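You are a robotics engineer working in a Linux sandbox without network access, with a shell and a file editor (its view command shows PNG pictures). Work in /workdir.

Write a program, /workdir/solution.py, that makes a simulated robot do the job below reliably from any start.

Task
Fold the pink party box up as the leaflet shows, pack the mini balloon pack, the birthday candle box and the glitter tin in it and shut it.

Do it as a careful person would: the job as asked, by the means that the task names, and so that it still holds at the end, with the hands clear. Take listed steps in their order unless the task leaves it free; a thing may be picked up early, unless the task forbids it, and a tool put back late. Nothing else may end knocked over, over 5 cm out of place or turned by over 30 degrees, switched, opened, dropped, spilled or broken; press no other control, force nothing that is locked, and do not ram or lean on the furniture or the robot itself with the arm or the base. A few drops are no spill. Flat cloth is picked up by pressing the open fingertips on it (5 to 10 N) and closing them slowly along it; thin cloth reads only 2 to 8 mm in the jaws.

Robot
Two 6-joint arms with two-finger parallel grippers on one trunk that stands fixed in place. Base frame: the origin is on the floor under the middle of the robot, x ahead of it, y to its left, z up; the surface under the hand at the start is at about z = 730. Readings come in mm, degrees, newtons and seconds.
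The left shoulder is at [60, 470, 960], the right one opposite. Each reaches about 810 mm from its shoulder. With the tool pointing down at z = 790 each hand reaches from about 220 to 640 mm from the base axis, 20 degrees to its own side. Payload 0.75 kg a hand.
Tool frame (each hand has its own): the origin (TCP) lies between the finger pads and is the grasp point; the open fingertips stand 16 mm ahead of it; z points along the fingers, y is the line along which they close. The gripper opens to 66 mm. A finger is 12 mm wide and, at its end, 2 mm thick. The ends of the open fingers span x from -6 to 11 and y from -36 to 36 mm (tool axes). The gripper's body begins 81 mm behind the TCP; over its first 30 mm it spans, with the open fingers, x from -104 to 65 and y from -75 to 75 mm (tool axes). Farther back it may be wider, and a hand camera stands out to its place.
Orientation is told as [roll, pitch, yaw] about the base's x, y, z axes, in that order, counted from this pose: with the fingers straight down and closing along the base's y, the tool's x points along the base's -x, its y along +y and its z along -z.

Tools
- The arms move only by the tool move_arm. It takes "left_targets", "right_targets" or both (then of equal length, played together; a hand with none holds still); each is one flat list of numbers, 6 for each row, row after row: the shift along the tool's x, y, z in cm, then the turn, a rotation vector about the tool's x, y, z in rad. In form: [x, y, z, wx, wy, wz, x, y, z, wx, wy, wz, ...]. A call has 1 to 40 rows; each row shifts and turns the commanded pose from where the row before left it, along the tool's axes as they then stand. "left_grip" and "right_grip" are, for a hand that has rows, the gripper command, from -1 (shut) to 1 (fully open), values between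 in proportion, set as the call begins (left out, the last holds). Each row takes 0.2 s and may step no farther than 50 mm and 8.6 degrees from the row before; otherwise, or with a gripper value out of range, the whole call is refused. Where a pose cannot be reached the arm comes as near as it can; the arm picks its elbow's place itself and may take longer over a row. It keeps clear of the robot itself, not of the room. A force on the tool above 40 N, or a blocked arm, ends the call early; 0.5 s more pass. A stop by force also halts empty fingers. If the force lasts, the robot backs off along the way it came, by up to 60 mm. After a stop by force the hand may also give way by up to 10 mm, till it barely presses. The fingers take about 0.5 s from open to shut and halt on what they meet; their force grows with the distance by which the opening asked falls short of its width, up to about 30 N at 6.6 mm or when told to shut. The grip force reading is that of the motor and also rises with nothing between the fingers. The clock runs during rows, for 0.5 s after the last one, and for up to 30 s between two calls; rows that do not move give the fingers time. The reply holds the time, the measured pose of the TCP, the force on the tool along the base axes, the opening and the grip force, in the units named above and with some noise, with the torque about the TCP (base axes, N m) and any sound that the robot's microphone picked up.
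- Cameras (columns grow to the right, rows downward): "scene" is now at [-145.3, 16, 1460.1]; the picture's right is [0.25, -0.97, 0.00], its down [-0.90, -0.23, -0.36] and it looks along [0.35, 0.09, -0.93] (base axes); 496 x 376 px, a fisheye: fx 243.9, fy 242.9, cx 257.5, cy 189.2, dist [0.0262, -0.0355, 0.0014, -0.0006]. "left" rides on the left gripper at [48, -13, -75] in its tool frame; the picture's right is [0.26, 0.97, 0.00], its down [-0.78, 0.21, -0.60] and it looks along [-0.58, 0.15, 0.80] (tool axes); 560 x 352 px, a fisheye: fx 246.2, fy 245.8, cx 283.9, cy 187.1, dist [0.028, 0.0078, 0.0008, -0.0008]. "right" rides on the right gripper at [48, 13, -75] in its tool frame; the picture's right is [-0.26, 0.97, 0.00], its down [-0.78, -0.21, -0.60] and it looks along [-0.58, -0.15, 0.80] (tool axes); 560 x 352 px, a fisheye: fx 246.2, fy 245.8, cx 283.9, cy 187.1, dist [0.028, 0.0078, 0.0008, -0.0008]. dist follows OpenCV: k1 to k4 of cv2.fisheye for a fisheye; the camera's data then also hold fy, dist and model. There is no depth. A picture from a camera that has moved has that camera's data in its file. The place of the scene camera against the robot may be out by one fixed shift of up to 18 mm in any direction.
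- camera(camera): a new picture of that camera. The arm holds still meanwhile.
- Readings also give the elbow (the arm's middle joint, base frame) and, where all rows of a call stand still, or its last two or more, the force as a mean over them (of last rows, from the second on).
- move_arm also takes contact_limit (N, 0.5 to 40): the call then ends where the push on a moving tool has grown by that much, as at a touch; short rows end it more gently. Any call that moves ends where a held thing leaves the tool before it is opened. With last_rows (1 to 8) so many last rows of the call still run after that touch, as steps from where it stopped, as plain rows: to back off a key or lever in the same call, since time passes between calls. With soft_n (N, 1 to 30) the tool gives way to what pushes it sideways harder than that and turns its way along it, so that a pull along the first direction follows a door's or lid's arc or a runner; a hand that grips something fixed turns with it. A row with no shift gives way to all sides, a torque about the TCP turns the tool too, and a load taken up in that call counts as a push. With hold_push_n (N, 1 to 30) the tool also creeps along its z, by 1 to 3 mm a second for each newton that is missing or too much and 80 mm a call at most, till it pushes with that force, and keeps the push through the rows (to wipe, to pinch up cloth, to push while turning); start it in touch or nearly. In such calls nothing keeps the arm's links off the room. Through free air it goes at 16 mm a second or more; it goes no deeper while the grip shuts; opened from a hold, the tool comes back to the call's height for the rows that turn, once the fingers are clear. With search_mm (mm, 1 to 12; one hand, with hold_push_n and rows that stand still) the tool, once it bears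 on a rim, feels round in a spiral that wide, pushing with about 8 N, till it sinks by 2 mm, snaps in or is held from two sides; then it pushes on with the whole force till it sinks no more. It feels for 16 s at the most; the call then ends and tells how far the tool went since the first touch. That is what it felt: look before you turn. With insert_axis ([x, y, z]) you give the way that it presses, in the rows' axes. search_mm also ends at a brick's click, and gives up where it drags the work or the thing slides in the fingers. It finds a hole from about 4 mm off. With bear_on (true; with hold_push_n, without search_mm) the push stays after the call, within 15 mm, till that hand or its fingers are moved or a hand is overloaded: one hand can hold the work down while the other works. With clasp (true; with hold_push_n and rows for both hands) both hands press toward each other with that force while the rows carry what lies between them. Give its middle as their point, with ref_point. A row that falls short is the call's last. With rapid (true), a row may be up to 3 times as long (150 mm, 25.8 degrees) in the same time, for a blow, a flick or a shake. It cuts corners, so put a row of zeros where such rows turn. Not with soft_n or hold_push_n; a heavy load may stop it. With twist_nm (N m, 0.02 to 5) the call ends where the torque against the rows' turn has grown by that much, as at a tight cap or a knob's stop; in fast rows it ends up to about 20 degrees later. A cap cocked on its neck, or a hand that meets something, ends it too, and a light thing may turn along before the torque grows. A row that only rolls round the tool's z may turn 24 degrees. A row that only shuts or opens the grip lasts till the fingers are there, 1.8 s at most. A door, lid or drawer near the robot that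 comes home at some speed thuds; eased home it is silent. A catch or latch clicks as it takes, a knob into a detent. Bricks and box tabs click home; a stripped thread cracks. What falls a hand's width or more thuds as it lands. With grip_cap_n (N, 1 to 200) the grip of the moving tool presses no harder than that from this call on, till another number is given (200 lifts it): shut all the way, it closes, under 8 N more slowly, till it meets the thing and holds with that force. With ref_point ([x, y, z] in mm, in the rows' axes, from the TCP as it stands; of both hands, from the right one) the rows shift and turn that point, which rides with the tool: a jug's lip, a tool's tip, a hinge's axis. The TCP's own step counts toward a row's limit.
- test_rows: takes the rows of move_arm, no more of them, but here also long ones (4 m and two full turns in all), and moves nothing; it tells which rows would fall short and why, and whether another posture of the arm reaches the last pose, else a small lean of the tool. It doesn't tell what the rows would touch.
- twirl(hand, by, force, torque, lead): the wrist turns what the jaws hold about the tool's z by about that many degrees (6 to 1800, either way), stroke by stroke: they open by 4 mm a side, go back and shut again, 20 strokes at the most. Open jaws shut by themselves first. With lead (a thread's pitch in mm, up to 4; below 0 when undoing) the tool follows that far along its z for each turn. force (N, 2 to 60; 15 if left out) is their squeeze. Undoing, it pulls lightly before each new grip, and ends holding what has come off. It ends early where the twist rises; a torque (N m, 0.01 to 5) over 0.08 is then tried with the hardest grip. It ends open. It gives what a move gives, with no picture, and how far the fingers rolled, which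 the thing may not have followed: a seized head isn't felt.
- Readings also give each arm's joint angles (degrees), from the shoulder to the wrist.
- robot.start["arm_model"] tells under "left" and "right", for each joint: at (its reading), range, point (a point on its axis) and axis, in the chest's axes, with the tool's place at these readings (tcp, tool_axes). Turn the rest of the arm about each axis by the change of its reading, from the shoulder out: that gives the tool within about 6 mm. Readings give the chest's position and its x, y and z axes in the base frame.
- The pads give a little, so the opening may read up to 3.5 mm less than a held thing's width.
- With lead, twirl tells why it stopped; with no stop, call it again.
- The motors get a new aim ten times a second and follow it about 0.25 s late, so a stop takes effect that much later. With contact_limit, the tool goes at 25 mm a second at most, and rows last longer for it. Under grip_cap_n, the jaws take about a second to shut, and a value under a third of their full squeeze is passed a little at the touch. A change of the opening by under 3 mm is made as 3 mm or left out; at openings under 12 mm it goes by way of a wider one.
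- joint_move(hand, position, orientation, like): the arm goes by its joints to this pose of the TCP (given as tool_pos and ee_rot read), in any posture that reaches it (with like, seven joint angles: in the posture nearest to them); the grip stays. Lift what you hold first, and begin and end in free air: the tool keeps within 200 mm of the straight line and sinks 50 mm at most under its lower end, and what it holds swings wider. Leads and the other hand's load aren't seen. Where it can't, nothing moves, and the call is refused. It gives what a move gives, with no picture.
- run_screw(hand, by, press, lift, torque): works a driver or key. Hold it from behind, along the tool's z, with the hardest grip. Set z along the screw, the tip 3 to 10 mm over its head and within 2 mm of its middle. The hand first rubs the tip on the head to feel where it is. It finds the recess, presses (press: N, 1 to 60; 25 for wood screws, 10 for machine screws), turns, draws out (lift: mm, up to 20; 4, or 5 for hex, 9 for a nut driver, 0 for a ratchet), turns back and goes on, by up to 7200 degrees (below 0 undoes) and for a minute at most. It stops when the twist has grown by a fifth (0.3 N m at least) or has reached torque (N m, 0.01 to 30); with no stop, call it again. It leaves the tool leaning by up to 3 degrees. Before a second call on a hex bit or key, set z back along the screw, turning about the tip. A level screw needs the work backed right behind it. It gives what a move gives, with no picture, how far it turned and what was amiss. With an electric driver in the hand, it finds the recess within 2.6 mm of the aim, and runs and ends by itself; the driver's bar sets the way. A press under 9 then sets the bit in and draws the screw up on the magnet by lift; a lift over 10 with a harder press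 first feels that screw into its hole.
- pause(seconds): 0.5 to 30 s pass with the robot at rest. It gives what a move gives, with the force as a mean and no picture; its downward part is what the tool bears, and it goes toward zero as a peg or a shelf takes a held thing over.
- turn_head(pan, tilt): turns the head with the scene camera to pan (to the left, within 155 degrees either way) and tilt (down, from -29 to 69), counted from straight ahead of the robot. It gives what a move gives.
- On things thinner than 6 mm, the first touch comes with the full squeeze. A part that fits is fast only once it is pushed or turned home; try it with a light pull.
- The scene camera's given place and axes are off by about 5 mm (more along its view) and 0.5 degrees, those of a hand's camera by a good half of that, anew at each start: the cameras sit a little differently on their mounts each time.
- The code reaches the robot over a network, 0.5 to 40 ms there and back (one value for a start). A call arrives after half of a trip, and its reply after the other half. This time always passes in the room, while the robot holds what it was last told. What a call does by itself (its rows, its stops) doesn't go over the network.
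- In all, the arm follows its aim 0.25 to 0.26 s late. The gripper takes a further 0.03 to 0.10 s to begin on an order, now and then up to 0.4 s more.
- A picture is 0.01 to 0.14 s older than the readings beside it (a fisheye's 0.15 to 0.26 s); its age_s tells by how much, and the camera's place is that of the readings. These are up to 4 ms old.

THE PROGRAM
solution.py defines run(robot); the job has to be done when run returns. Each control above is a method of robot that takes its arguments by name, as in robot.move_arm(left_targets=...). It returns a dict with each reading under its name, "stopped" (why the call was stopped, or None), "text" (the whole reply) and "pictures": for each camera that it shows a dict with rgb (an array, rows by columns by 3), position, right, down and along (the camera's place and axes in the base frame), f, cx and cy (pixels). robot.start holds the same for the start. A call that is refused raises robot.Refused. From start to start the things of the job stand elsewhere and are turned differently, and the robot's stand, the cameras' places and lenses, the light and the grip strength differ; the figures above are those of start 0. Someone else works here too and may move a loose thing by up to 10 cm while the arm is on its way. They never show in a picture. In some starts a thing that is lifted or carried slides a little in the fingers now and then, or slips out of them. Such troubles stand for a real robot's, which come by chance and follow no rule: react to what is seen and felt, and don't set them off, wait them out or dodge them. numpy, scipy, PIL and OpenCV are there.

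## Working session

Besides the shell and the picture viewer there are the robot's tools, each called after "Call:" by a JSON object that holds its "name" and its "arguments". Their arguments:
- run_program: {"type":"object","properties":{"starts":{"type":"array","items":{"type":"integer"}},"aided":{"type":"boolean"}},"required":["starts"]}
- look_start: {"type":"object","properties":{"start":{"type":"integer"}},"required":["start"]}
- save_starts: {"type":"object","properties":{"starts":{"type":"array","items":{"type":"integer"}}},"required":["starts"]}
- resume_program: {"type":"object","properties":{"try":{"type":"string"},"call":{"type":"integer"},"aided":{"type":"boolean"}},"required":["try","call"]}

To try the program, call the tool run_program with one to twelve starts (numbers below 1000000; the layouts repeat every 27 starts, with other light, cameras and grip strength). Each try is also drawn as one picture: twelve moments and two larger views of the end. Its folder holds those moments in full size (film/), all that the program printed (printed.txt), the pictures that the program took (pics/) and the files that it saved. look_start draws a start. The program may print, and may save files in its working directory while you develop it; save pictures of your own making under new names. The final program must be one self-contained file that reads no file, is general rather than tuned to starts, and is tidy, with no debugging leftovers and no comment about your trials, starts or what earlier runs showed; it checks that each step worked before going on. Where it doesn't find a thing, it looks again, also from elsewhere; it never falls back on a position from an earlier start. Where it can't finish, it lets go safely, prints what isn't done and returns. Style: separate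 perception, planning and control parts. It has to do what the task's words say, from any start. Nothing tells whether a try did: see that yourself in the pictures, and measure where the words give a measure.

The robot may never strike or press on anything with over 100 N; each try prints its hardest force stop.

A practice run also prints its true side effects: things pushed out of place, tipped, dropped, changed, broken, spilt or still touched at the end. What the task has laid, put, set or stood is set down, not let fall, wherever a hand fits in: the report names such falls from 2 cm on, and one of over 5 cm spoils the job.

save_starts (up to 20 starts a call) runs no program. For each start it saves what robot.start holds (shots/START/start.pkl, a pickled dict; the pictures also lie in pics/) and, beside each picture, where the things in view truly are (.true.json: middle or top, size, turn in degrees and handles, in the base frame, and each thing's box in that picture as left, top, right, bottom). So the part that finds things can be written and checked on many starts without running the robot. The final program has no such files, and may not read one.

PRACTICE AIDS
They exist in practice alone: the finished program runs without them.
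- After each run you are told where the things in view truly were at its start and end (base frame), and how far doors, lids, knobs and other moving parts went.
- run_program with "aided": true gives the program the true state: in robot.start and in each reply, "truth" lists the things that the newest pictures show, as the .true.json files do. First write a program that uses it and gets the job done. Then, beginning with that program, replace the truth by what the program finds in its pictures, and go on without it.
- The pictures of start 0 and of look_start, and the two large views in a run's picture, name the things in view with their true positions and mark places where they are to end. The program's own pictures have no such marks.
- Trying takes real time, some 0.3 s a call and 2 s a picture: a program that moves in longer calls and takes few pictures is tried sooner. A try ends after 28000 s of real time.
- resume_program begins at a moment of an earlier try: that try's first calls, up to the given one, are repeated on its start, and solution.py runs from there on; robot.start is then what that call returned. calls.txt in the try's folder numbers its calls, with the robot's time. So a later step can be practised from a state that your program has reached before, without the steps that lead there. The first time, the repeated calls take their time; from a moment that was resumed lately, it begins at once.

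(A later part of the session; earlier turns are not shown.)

```bash
cd /workdir; ls; wc -l src/*.py dev/*.py; cat solution.py
```

```text
dev
dry.sh
log.pkl
old
pics
runs
shots
solution.py
src
start0
v
    92 src/box.py
   254 src/control.py
    93 src/geom.py
    83 src/kinematics.py
   233 src/plan.py
   102 src/room.py
   322 src/sight.py
   565 src/steps.py
    97 src/watch.py
    46 dev/base.py
    37 dev/cal1.py
    33 dev/cal2.py
    35 dev/cal3.py
    17 dev/cam.py
    43 dev/clear.py
    50 dev/dry.py
    37 dev/e17.py
    28 dev/e20.py
    15 dev/e21.py
    21 dev/e22.py
     9 dev/edit.py
   101 dev/exp.py
    55 dev/fit0.py
    71 dev/flat.py
    17 dev/geo.py
    80 dev/job.py
    24 dev/kin.py
    16 dev/opt.py
    18 dev/over.py
    32 dev/p1.py
     7 dev/p10.py
    27 dev/p11.py
    18 dev/p2.py
    12 dev/p3.py
    10 dev/p4.py
    10 dev/p5.py
    19 dev/p6.py
    12 dev/p7.py
    24 dev/p8.py
    11 dev/p9.py
    12 dev/pics.py
   111 dev/prims.py
    12 dev/rect.py
    20 dev/replay.py
    52 dev/rig.py
    14 dev/sheet.py
     9 dev/t1.py
    18 dev/t10.py
    27 dev/t11.py
     4 dev/t12.py
    22 dev/t14.py
    11 dev/t15.py
    16 dev/t16.py
     8 dev/t17.py
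    18 dev/t18.py
    26 dev/t19.py
     7 dev/t2.py
    24 dev/t20.py
    39 dev/t21.py
    14 dev/t22.py
    37 dev/t23.py
    15 dev/t24.py
    38 dev/t25.py
    28 dev/t26.py
     5 dev/t27.py
     5 dev/t28.py
    16 dev/t29.py
    16 dev/t3.py
    12 dev/t4.py
    16 dev/t5.py
    12 dev/t6.py
    13 dev/t7.py
    26 dev/t8.py
    13 dev/t9.py
    12 dev/tips.py
    87 dev/traced.py
    16 dev/v1.py
    37 dev/v2.py
    39 dev/v3.py
  3683 total
import sys; sys.path.insert(0,'/workdir/dev')
from traced import *
def run(robot):
    Traced(robot).run()
```

```bash
cd /workdir; sed -n 1,420p src/steps.py
```

```text
from watch import *

# ---------------------------------------------------------------------------
# The job, step by step
# ---------------------------------------------------------------------------

WORKPLACE = np.array([350.0, 158.0, 0.0])
PACKING_PLACE = np.array([335.0, 106.0, 43.0])
CLOSING_PLACE = np.array([315.0, 105.0, 0.0])
SETTING_TIME = 8.0
TABLE_FRICTION = 0.45
DRAG_PRESS = 14.0


def side_creases(side):
    return [f"{SIDE_NAME[side]} {part}" for part in ("outer wall", "wall top", "inner wall")]


def ears_of(side):
    return [f"{SIDE_NAME[side]} {end} ear" for end in ("front", "back")]


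class Job(Lookout):

    def __init__(self, robot):
        super().__init__(robot)
        self.first_place = None
        self.packed = []

    def approach(self, arm, plan, gap, lifted=False):
        """Takes the hand to the pose that `plan` gives for the box, and on if the box then shows elsewhere."""
        for _ in range(3):
            target = plan(self.box)
            self.swing(arm, target, gap=gap, grip_cap_n=200)
            self.look(arm, lifted=lifted)
            if gap_between(plan(self.box), target)[0] < 14:
                return
        raise Trouble("the box does not stay in its place")

    def pinch(self, arm):
        self.grip(arm, 0, still=3, grip_cap_n=200)
        self.check_hold(arm)

    @staticmethod
    def check_hold(arm, least=0.5):
        if arm.gap < least:
            raise Trouble(f"the {arm.side} hand does not hold the card")

    def check_fold(self, name, least):
        if self.box.angles[name] < least:
            raise Trouble(f"the {name} stands at only {self.box.angles[name]:.0f} degrees")

    # The front wall and the back wall

    def drag_blank(self):
        """Slides the blank under both fingertips to where the left hand can work on its front wall."""
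        arm, goal = self.left, np.array([np.clip(self.first_place[0] - 35, 364, 415), 220])
        for _ in range(4):
            if (np.abs(self.box.place[:2] - goal) < [14, 16]).all():
                return
            self.approach(arm, lambda box: raised(drag_stance(box), 70), OPENING)
            self.press(arm, drag_stance(self.box), DRAG_PRESS)
            way, start = np.array([*(goal - self.box.place[:2]), 0]), arm.hand
            arm.push = arm.push + DRAG_PRESS * TABLE_FRICTION * unit(way)
            self.move(arm, [pose(way + 4 * unit(way)) @ arm.goal], speed=60)
            self.box = Box(*(self.box.place + (arm.hand - start)[:3, 3] * [1, 1, 0]), self.box.angles)
            arm.push = -DRAG_PRESS * Z
            self.move(arm, [arm.hand])
            self.let_up(arm, [raised(arm.goal, 12), raised(arm.goal, 70)])
            self.look(arm)

    def lever_front_wall(self):
        """The jaws squeeze between the wall's edge and the card inside its crease, and the hand rolls."""
        arm, name = self.left, "front wall"
        panel, start = PANELS[name], np.radians(self.box.angles[name])
        self.approach(arm, lambda box: raised(lever_stance(box)[0], 45 + panel.length * np.sin(start)), OPENING)
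        stance, inset, span = lever_stance(self.box)
        axes, fresh = self.box.frame[:3, :3], start < 0.15
        inner, top = -np.sign(stance[:3, 1] @ axes @ panel.out), 55 if fresh else 52
        self.move(arm, [raised(stance, 30 + panel.length * np.sin(start))])
        self.press(arm, stance, 20)
        arm.aim, arm.trim[:], arm.push_point = arm.joints.copy(), 0, np.array([1.2, inner * 32, 0])
        self.move(arm, [pose(axes @ panel.out * ((65.3 - span) / 2 + 1)) @ arm.goal], gap=0, grip_cap_n=13, still=6)
        hand, tip = arm.hand, np.array([1.2, inner * arm.gap / 2, 0])
        arm.aim, arm.trim[:], arm.push_point = arm.joints.copy(), 0, tip

        def at(roll):
            shift = inner * inset * (np.cos(start) - np.cos(start + np.radians(1.15 * roll))) / 2
            return hinge(apply(hand, tip), axes @ panel.axis, roll) @ hand @ pose([0, shift, 0])
        if fresh:
            self.move(arm, [at(1.1)], still=1)
        self.move(arm, [at(r) for r in np.linspace(0, top, 11)[1:]], spin=40, still=2 if fresh else 18, grip_cap_n=10)
        if arm.gap > 35:
            rest = 0.6 * (np.degrees(start) + 1.15 * top) - 8
            self.let_up(arm, [raised(at(top - back), lift) for back, lift in ((3, 6), (9, 12), (18, 24), (24, 60))],
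                        gap=arm.gap + 12, grip_cap_n=200, spin=40)
        else:
            rest = 74
            self.let_up(arm, [raised(arm.hand, 6)])
            self.let_go(arm, arm.gap + 14, 80)
        self.move(arm, [raised(stance, 100)], gap=OPENING)
        self.look(arm, expected={name: rest})

    def raise_front_wall(self):
        """Pinches the wall, turns the blank straight and folds the wall far over. Keeps hold of it."""
        arm = self.left
        overhang = max(0, PANELS["front wall"].length * np.cos(np.radians(self.box.angles["front wall"])) - 24)
        self.approach(arm, lambda box: raised(pose(-overhang * box.frame[:3, 0]) @ wall_grip(box, 85), 70), OPENING)
        grip = wall_grip(self.box, 85)
        wide = pose(-overhang * self.box.frame[:3, 0]) @ grip
        self.move(arm, [raised(wide, 40), raised(wide, -1), raised(grip, -1)])
        self.move(arm, [grip], gap=0, grip_cap_n=200, still=3)
        self.check_hold(arm)
        self.tow(arm, (360, 210, 0))
        self.move(arm, [wall_grip(self.box, a) for a in np.linspace(85, 141, 8)[1:]], spin=25)
        self.wait(SETTING_TIME)
        self.move(arm, [wall_grip(self.box, a) for a in np.linspace(141, 85, 8)[1:]], spin=25)
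        self.box = self.box.folded({"front wall": 85})

    def hand_over(self):
        """The left hand lifts the front of the blank and the right one takes it by its right flap."""
        left, right, start, angles = self.left, self.right, self.box.place, self.box.angles

        def lifted(f):
            place = start + (np.array([340, 150, 0]) - start) * np.clip(1.4 * f - 0.4, 0, 1)
            return Box(*place, angles, pitched(255, -30 * min(1, 1.5 * f)))
        self.move(left, [wall_grip(lifted(f), 85) for f in np.linspace(0, 1, 9)[1:]], speed=70, spin=20)
        self.box = lifted(1)
        self.check_hold(left)
        self.approach(right, lambda box: backed(flap_grip(box, RIGHT, 132), 110), 56, lifted=True)
        self.move(right, [flap_grip(self.box, RIGHT, 132)])
        self.pinch(right)
        self.let_go(left, 40, 110)
        self.box = self.box.folded({"front wall": 82})

    def hold_out(self, place, tilt):
        """The right hand carries the blank to that pose; it rolls a little, since the blank droops."""
        hold = flap_grip(Box(*place, tilt=tilt), RIGHT, 132)
        self.box = Box(*place, self.box.angles, tilt)
        self.move(self.right, [hinge(hold[:3, 3], self.box.frame[:3, 0], 4.5) @ hold], spin=25)
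        self.check_hold(self.right)

    def crease_flap(self, side):
        """Bends a side flap up at the first crease of the wall's top, which then gives way before the second."""
        arm, grip = self.arm_at(side), flap_grip(self.box, side, 141)
        self.move(arm, [grip])
        self.pinch(arm)
        bent = [hinge(apply(grip, 3 * Z), side * self.box.frame[:3, 0], a) @ grip for a in np.linspace(0, 104, 12)]
        self.move(arm, bent[1:], spin=35, speed=150)
        self.move(arm, bent[-2:4:-1], spin=35)
        self.let_go(arm, 40)
        self.box = self.box.folded({SIDE_NAME[side] + " wall top": 46})

    def crease_left_flap(self):
        self.hold_out((350, 25, 0), pitched(-5, 5, 165))
        self.approach(self.left, lambda box: backed(flap_grip(box, LEFT, 141), 90), 60, lifted=True)
        self.crease_flap(LEFT)

    def take_back_wall(self):
        """The right hand holds the blank out and the left one takes it by its back wall."""
        left, place, tilt = self.left, (330, 60, 22), pitched(-5, 22, 190)
        self.swing(left, raised(backed(back_grip(Box(*place, tilt=tilt)), 130), 30), gap=56)
        self.hold_out(place, tilt)
        self.approach(left, lambda box: backed(back_grip(box), 90), 56, lifted=True)
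        self.move(left, [back_grip(self.box)])
        self.pinch(left)

    def crease_right_flap(self):
        self.grip(self.right, 20)
        self.crease_flap(RIGHT)
        self.park(self.right)
        self.check_hold(self.left)

    def raise_back_wall(self):
        """Sets the blank down by its back wall and folds that far over."""
        arm, landing, folding = self.left, np.array([335.0, 170, 18]), np.array([362.0, 205, 6])

        def at(angle, place, height=1.0):
            return raised(back_grip(Box(*place, {"back wall": angle})), height)
        self.move(arm, [at(36, landing - [18, 0, 0], 62)], speed=90)
        self.move(arm, [at(38, landing - [5, 0, 0], 30), at(44, landing, 3)], speed=50)
        self.box = Box(*landing, self.box.angles)
        self.move(arm, [at(a, landing + (folding - landing) * min(1, (a - 44) / 60))
                        for a in np.linspace(44, 138, 16)[1:]], spin=25)
        self.wait(SETTING_TIME)
        self.move(arm, [at(a, folding) for a in np.linspace(138, 86, 8)[1:]], spin=25)
        self.move(arm, [at(84, WORKPLACE)], speed=70)
        self.let_go(arm, 40)
        self.box = Box(*WORKPLACE, {"front wall": 80})
        self.look(arm, expected={"back wall": 78, "left wall top": 46, "right wall top": 46})

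    def raise_long_walls(self):
        if self.box.angles["back wall"] < 60:
            self.drag_blank()
            for _ in range(5):
                if self.box.angles["front wall"] < 50:
                    self.lever_front_wall()
            self.check_fold("front wall", 45)
            self.raise_front_wall()
            self.hand_over()
            if self.box.angles["left wall top"] < 20:
                self.crease_left_flap()
            self.take_back_wall()
            self.crease_right_flap()
            self.raise_back_wall()
        self.check_fold("front wall", 65)
        self.check_fold("back wall", 65)

    # The ears

    def hold(self, side):
        """That side's hand holds the blank down on the table."""
        arm = self.arm_at(side)
        self.approach(arm, lambda box: backed(hold_down(box, side), 90), 60)
        self.press(arm, hold_down(self.box, side), 20)

    def fold_ear(self, side, end):
        arm, name = self.arm_at(side), f"{SIDE_NAME[side]} {end} ear"
        first = min(self.box.angles[name], 60)

        def start(box):
            return ear_push(box, side, end, first, away=EAR_GAP[end] / 2 - 3)
        self.approach(arm, lambda box: pose(side * 42 * box.frame[:3, 1] + 26 * Z) @ start(box), EAR_GAP[end])
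        self.move(arm, [start(self.box)])
        self.move(arm, [ear_push(self.box, side, end, a) for a in np.linspace(first, 143, 16)[1:]], speed=60)
        self.wait(SETTING_TIME)
        path = [ear_push(self.box, side, end, a, away=1) for a in np.linspace(143, 72, 6)[1:]]
        self.move(arm, path + [raised(path[-1], 60)], speed=80)
        self.look(arm, expected={name: 84})
        self.check_fold(name, 60)

    def fold_ears(self):
        for side, ends in ((RIGHT, ("back", "front")), (LEFT, ("front", "back"))):
            ends = [end for end in ends if self.box.angles[f"{SIDE_NAME[side]} {end} ear"] < 60]
            if ends:
                self.hold(-side)
                for end in ends:
                    self.fold_ear(side, end)
                if side == RIGHT:
                    self.release(self.left)

    # The side walls

    def tow(self, arm, place):
        """Slides the box by the wall that the hand holds."""
        moved = Box(*place, self.box.angles)
        self.move(arm, [moved.frame @ inverse(self.box.frame) @ arm.goal], speed=70)
        self.box = moved

    def shift_box(self, place):
        """The left hand takes the box by its finished left wall and slides it. Keeps hold of it."""
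        arm = self.left
        self.approach(arm, lambda box: raised(wall_pinch(box, LEFT), 60), 36)
        self.move(arm, [raised(wall_pinch(self.box, LEFT), 40), wall_pinch(self.box, LEFT)])
        self.pinch(arm)
        self.tow(arm, place)

    def raise_side(self, side, slide=0.0):
        """Takes the side flap by its inner wall and draws the outer wall up, while the other hand slides the box."""
        arm, names = self.arm_at(side), side_creases(side)
        first, last = ((0, 88), (84, 28)) if side == LEFT else ((0, 60), (76, 20))

        def start(box):
            grip, edge = side_grip(box, side, *first), apply(box.frames()[names[2]], [-14, side * 197, CARD / 2])
            return pose(edge - apply(grip, -20 * Z)) @ grip
        self.approach(arm, lambda box: backed(start(box), 60), 40)
        box = self.box
        self.move(arm, [start(box), side_grip(box, side, *first)], speed=70)
        self.pinch(arm)
        shift = slide * box.frame[:3, 1]
        way = [pose(t * shift) @ side_grip(box, side, *(np.array(first) + t * np.subtract(last, first)))
               for t in np.linspace(0, 1, 10)[1:]]
        self.move(arm, way, speed=60, partner=pose(shift) @ self.other(arm).goal if slide else None)
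        box = self.box = Box(*(box.place + shift), box.angles)
        self.wait(SETTING_TIME / 2)
        self.move(arm, [side_grip(box, side, 62, 32), side_grip(box, side, 48, 36)], speed=60)
        self.let_go(arm, 30, 45)
        self.box = box.folded({names[1]: 38})
        self.look(arm, expected={names[0]: 42})
        self.check_fold(names[0], 20)

    def hold_ridge(self, side, lean=18):
        """That side's hand holds the box down by its finished wall."""
        arm = self.arm_at(side)
        self.approach(arm, lambda box: backed(ridge_hold(box, side, lean), 50), 50)
        self.press(arm, ridge_hold(self.box, side, lean), 16)

    def draw_ears(self, side):
        """Two fingers bear on the ears' top edges and draw them together, which holds both long walls upright."""
        arm = self.arm_at(side)
        self.approach(arm, lambda box: raised(backed(ear_draw(box, side, 0)[0], 50), 30), ear_draw(self.box, side, 0)[1])
        stance, gap = ear_draw(self.box, side, 0)
        self.move(arm, [raised(stance, 14)], gap=gap)
        self.press(arm, stance, 6)
        for part in (0.33, 0.67, 1):
            stance, gap = ear_draw(self.box, side, part)
            arm.push = -(6 + 6 * part) * Z
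            self.move(arm, [stance])
            self.grip(arm, gap, still=1)
        self.box = self.box.folded({"front wall": 88, "back wall": 88})

    def roll_side(self, side):
        """Pushes the flap over the ears, then squeezes it till its tab locks. Ends with the open jaws astride the wall."""
        arm, names = self.arm_at(side), side_creases(side)
        self.look(arm)
        box = self.box
        sweep = flap_sweep(box, side, OPENING)
        self.move(arm, sweep[:2], gap=OPENING)
        self.move(arm, sweep[2:] + [roll_push(box, side, (89, 94, 20), 42, OPENING)], speed=60)
        if (arm.hand - arm.goal)[2, 3] > 9:
            raise Trouble(f"the {names[2]} does not give way")
        for fold in (128, 141, 152):
            gap = 10 + 44 * np.sin(np.radians(fold))
            self.move(arm, [roll_push(box, side, (90, 96, fold - 96), 44, gap, -4)], gap=gap)
        self.heard = ""
        self.move(arm, [wall_squeeze(box, side, 18, 26, -5)], gap=0, still=3, grip_cap_n=20)
        self.check_hold(arm, 5)
        if arm.gap > 11:
            self.move(arm, [wall_squeeze(box, side, 18, gap, lean) for gap, lean in ((21, 2), (14, 8))], spin=12, still=2)
        self.lock_tab(side)
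        self.box = box.folded(dict(zip(names + ears_of(side), (90, 83, 97, 90, 90))))

    def lock_tab(self, side):
        """Rolling the shut jaws inward draws the inner wall down along the outer one, till the tab clicks."""
        arm, box = self.arm_at(side), self.box
        for height in (18, 14, 11, 10, 10, 10):
            self.move(arm, [wall_squeeze(box, side, height, 9.5, -9)], spin=12, still=1, grip_cap_n=20)
            if "click" in self.heard:
                break
            self.move(arm, [wall_squeeze(box, side, height - 7, 9.5, -6)], speed=10, still=1, grip_cap_n=12)
            if "click" in self.heard:
                break
            self.move(arm, [wall_squeeze(box, side, height - 4, 9.5, 5)], spin=15, grip_cap_n=5)
        else:
            raise Trouble(f"the {SIDE_NAME[side]} tab does not lock")
        self.wait(SETTING_TIME / 2)
        self.move(arm, [arm.goal, wall_squeeze(box, side, 26, 9.5, 0)], gap=26, spin=15, speed=25, grip_cap_n=200)

    def close_left_side(self):
        """Ends with the left hand holding the finished wall."""
        right = self.right
        if self.box.angles["left outer wall"] < 20:
            if not right.push.any():
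                self.hold(RIGHT)
            self.raise_side(LEFT)
            self.release(right)
        else:
            self.approach(self.left, lambda box: flap_watch(box, LEFT), OPENING)
        self.draw_ears(RIGHT)
        self.roll_side(LEFT)
        self.pinch(self.left)
        self.let_up(right, [raised(right.hand, 12), raised(backed(right.hand, 60), 40)], gap=30)
        self.look(right, expected={name: 80 for name in ears_of(RIGHT)})

    def close_right_side(self):
        left, right = self.left, self.right
        if self.box.angles["right outer wall"] < 20:
            if left.gap > 12:
                self.shift_box(WORKPLACE)
            for end in ("back", "front"):
                if self.box.angles[f"right {end} ear"] < 73:
                    self.fold_ear(RIGHT, end)
            self.tow(left, (318, 185, 0))
            self.raise_side(RIGHT, -80)
            self.let_go(left, 36, 70)
        else:
            self.move_box(CLOSING_PLACE)
            self.approach(right, lambda box: flap_watch(box, RIGHT), OPENING)
        self.hold_ridge(LEFT)
        self.roll_side(RIGHT)
        self.let_go(right, 28, 70)
        self.release(left)
        self.park(right)

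    # The goods

    def pick_up(self, name, spot):
        """Takes one of the goods. Returns the hand's poses where it was taken and for setting it down on the spot."""
        arm, (_, width, height) = self.right, GOODS[name]
        frame = self.find(name)
        for _ in range(5):
            hover = raised(plan_grasp(arm, name, frame, spot)[0], 70)
            self.swing(arm, hover, gap=OPENING)
            seen = self.locate(name, [self.view(arm)], apply(frame, height * Z), 120)
            frame = self.find(name) if seen is None else seen
            pick, place = plan_grasp(arm, name, frame, spot)
            if seen is not None and (np.array(gap_between(raised(pick, 70), hover)) < [12, 25]).all():
                break
        else:
            raise Trouble(f"the {name} does not stay in its place")
        self.glide(arm, raised(pick, 20), gap=min(OPENING, width + 22))
        self.move(arm, [pick], speed=40)
        self.grip(arm, 0, still=5, grip_cap_n=14)
        self.move(arm, [raised(pick, 80)])
        return pick, place

    def check_carried(self, name):
        if abs(self.right.gap - GOODS[name][1]) > 8:
            raise Trouble(f"the {name} is not in the hand")

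    def pack(self, name):
        arm, level = self.right, CARD + sum(GOODS[other][2] for other in self.packed)
        spot = pose([5, 0, level])
        pick, place = self.pick_up(name, self.box.frame @ spot)
        place = inverse(self.box.frame) @ place
        self.check_carried(name)
        self.approach(arm, lambda box: raised(box.frame @ place, 90 - level), None)
        self.check_carried(name)
        place = self.box.frame @ place
        self.glide(arm, raised(place, 60 - level))
        self.move(arm, [raised(place, 0.5)], speed=50)
        self.grip(arm, GOODS[name][1] + 9, still=2, grip_cap_n=200)
        self.move(arm, [raised(place, 85 - level), raised(place, 120 - level)], gap=None)
        if spot_goods([self.view(arm)], name, apply(self.box.frame @ spot, GOODS[name][2] * Z), 30) is None:
            raise Trouble(f"the {name} is not in the box")
        self.packed.append(name)

    def move_box(self, place):
        if (np.abs(self.box.place - place) > [12, 12, 6]).any():
            self.shift_box(place)
```

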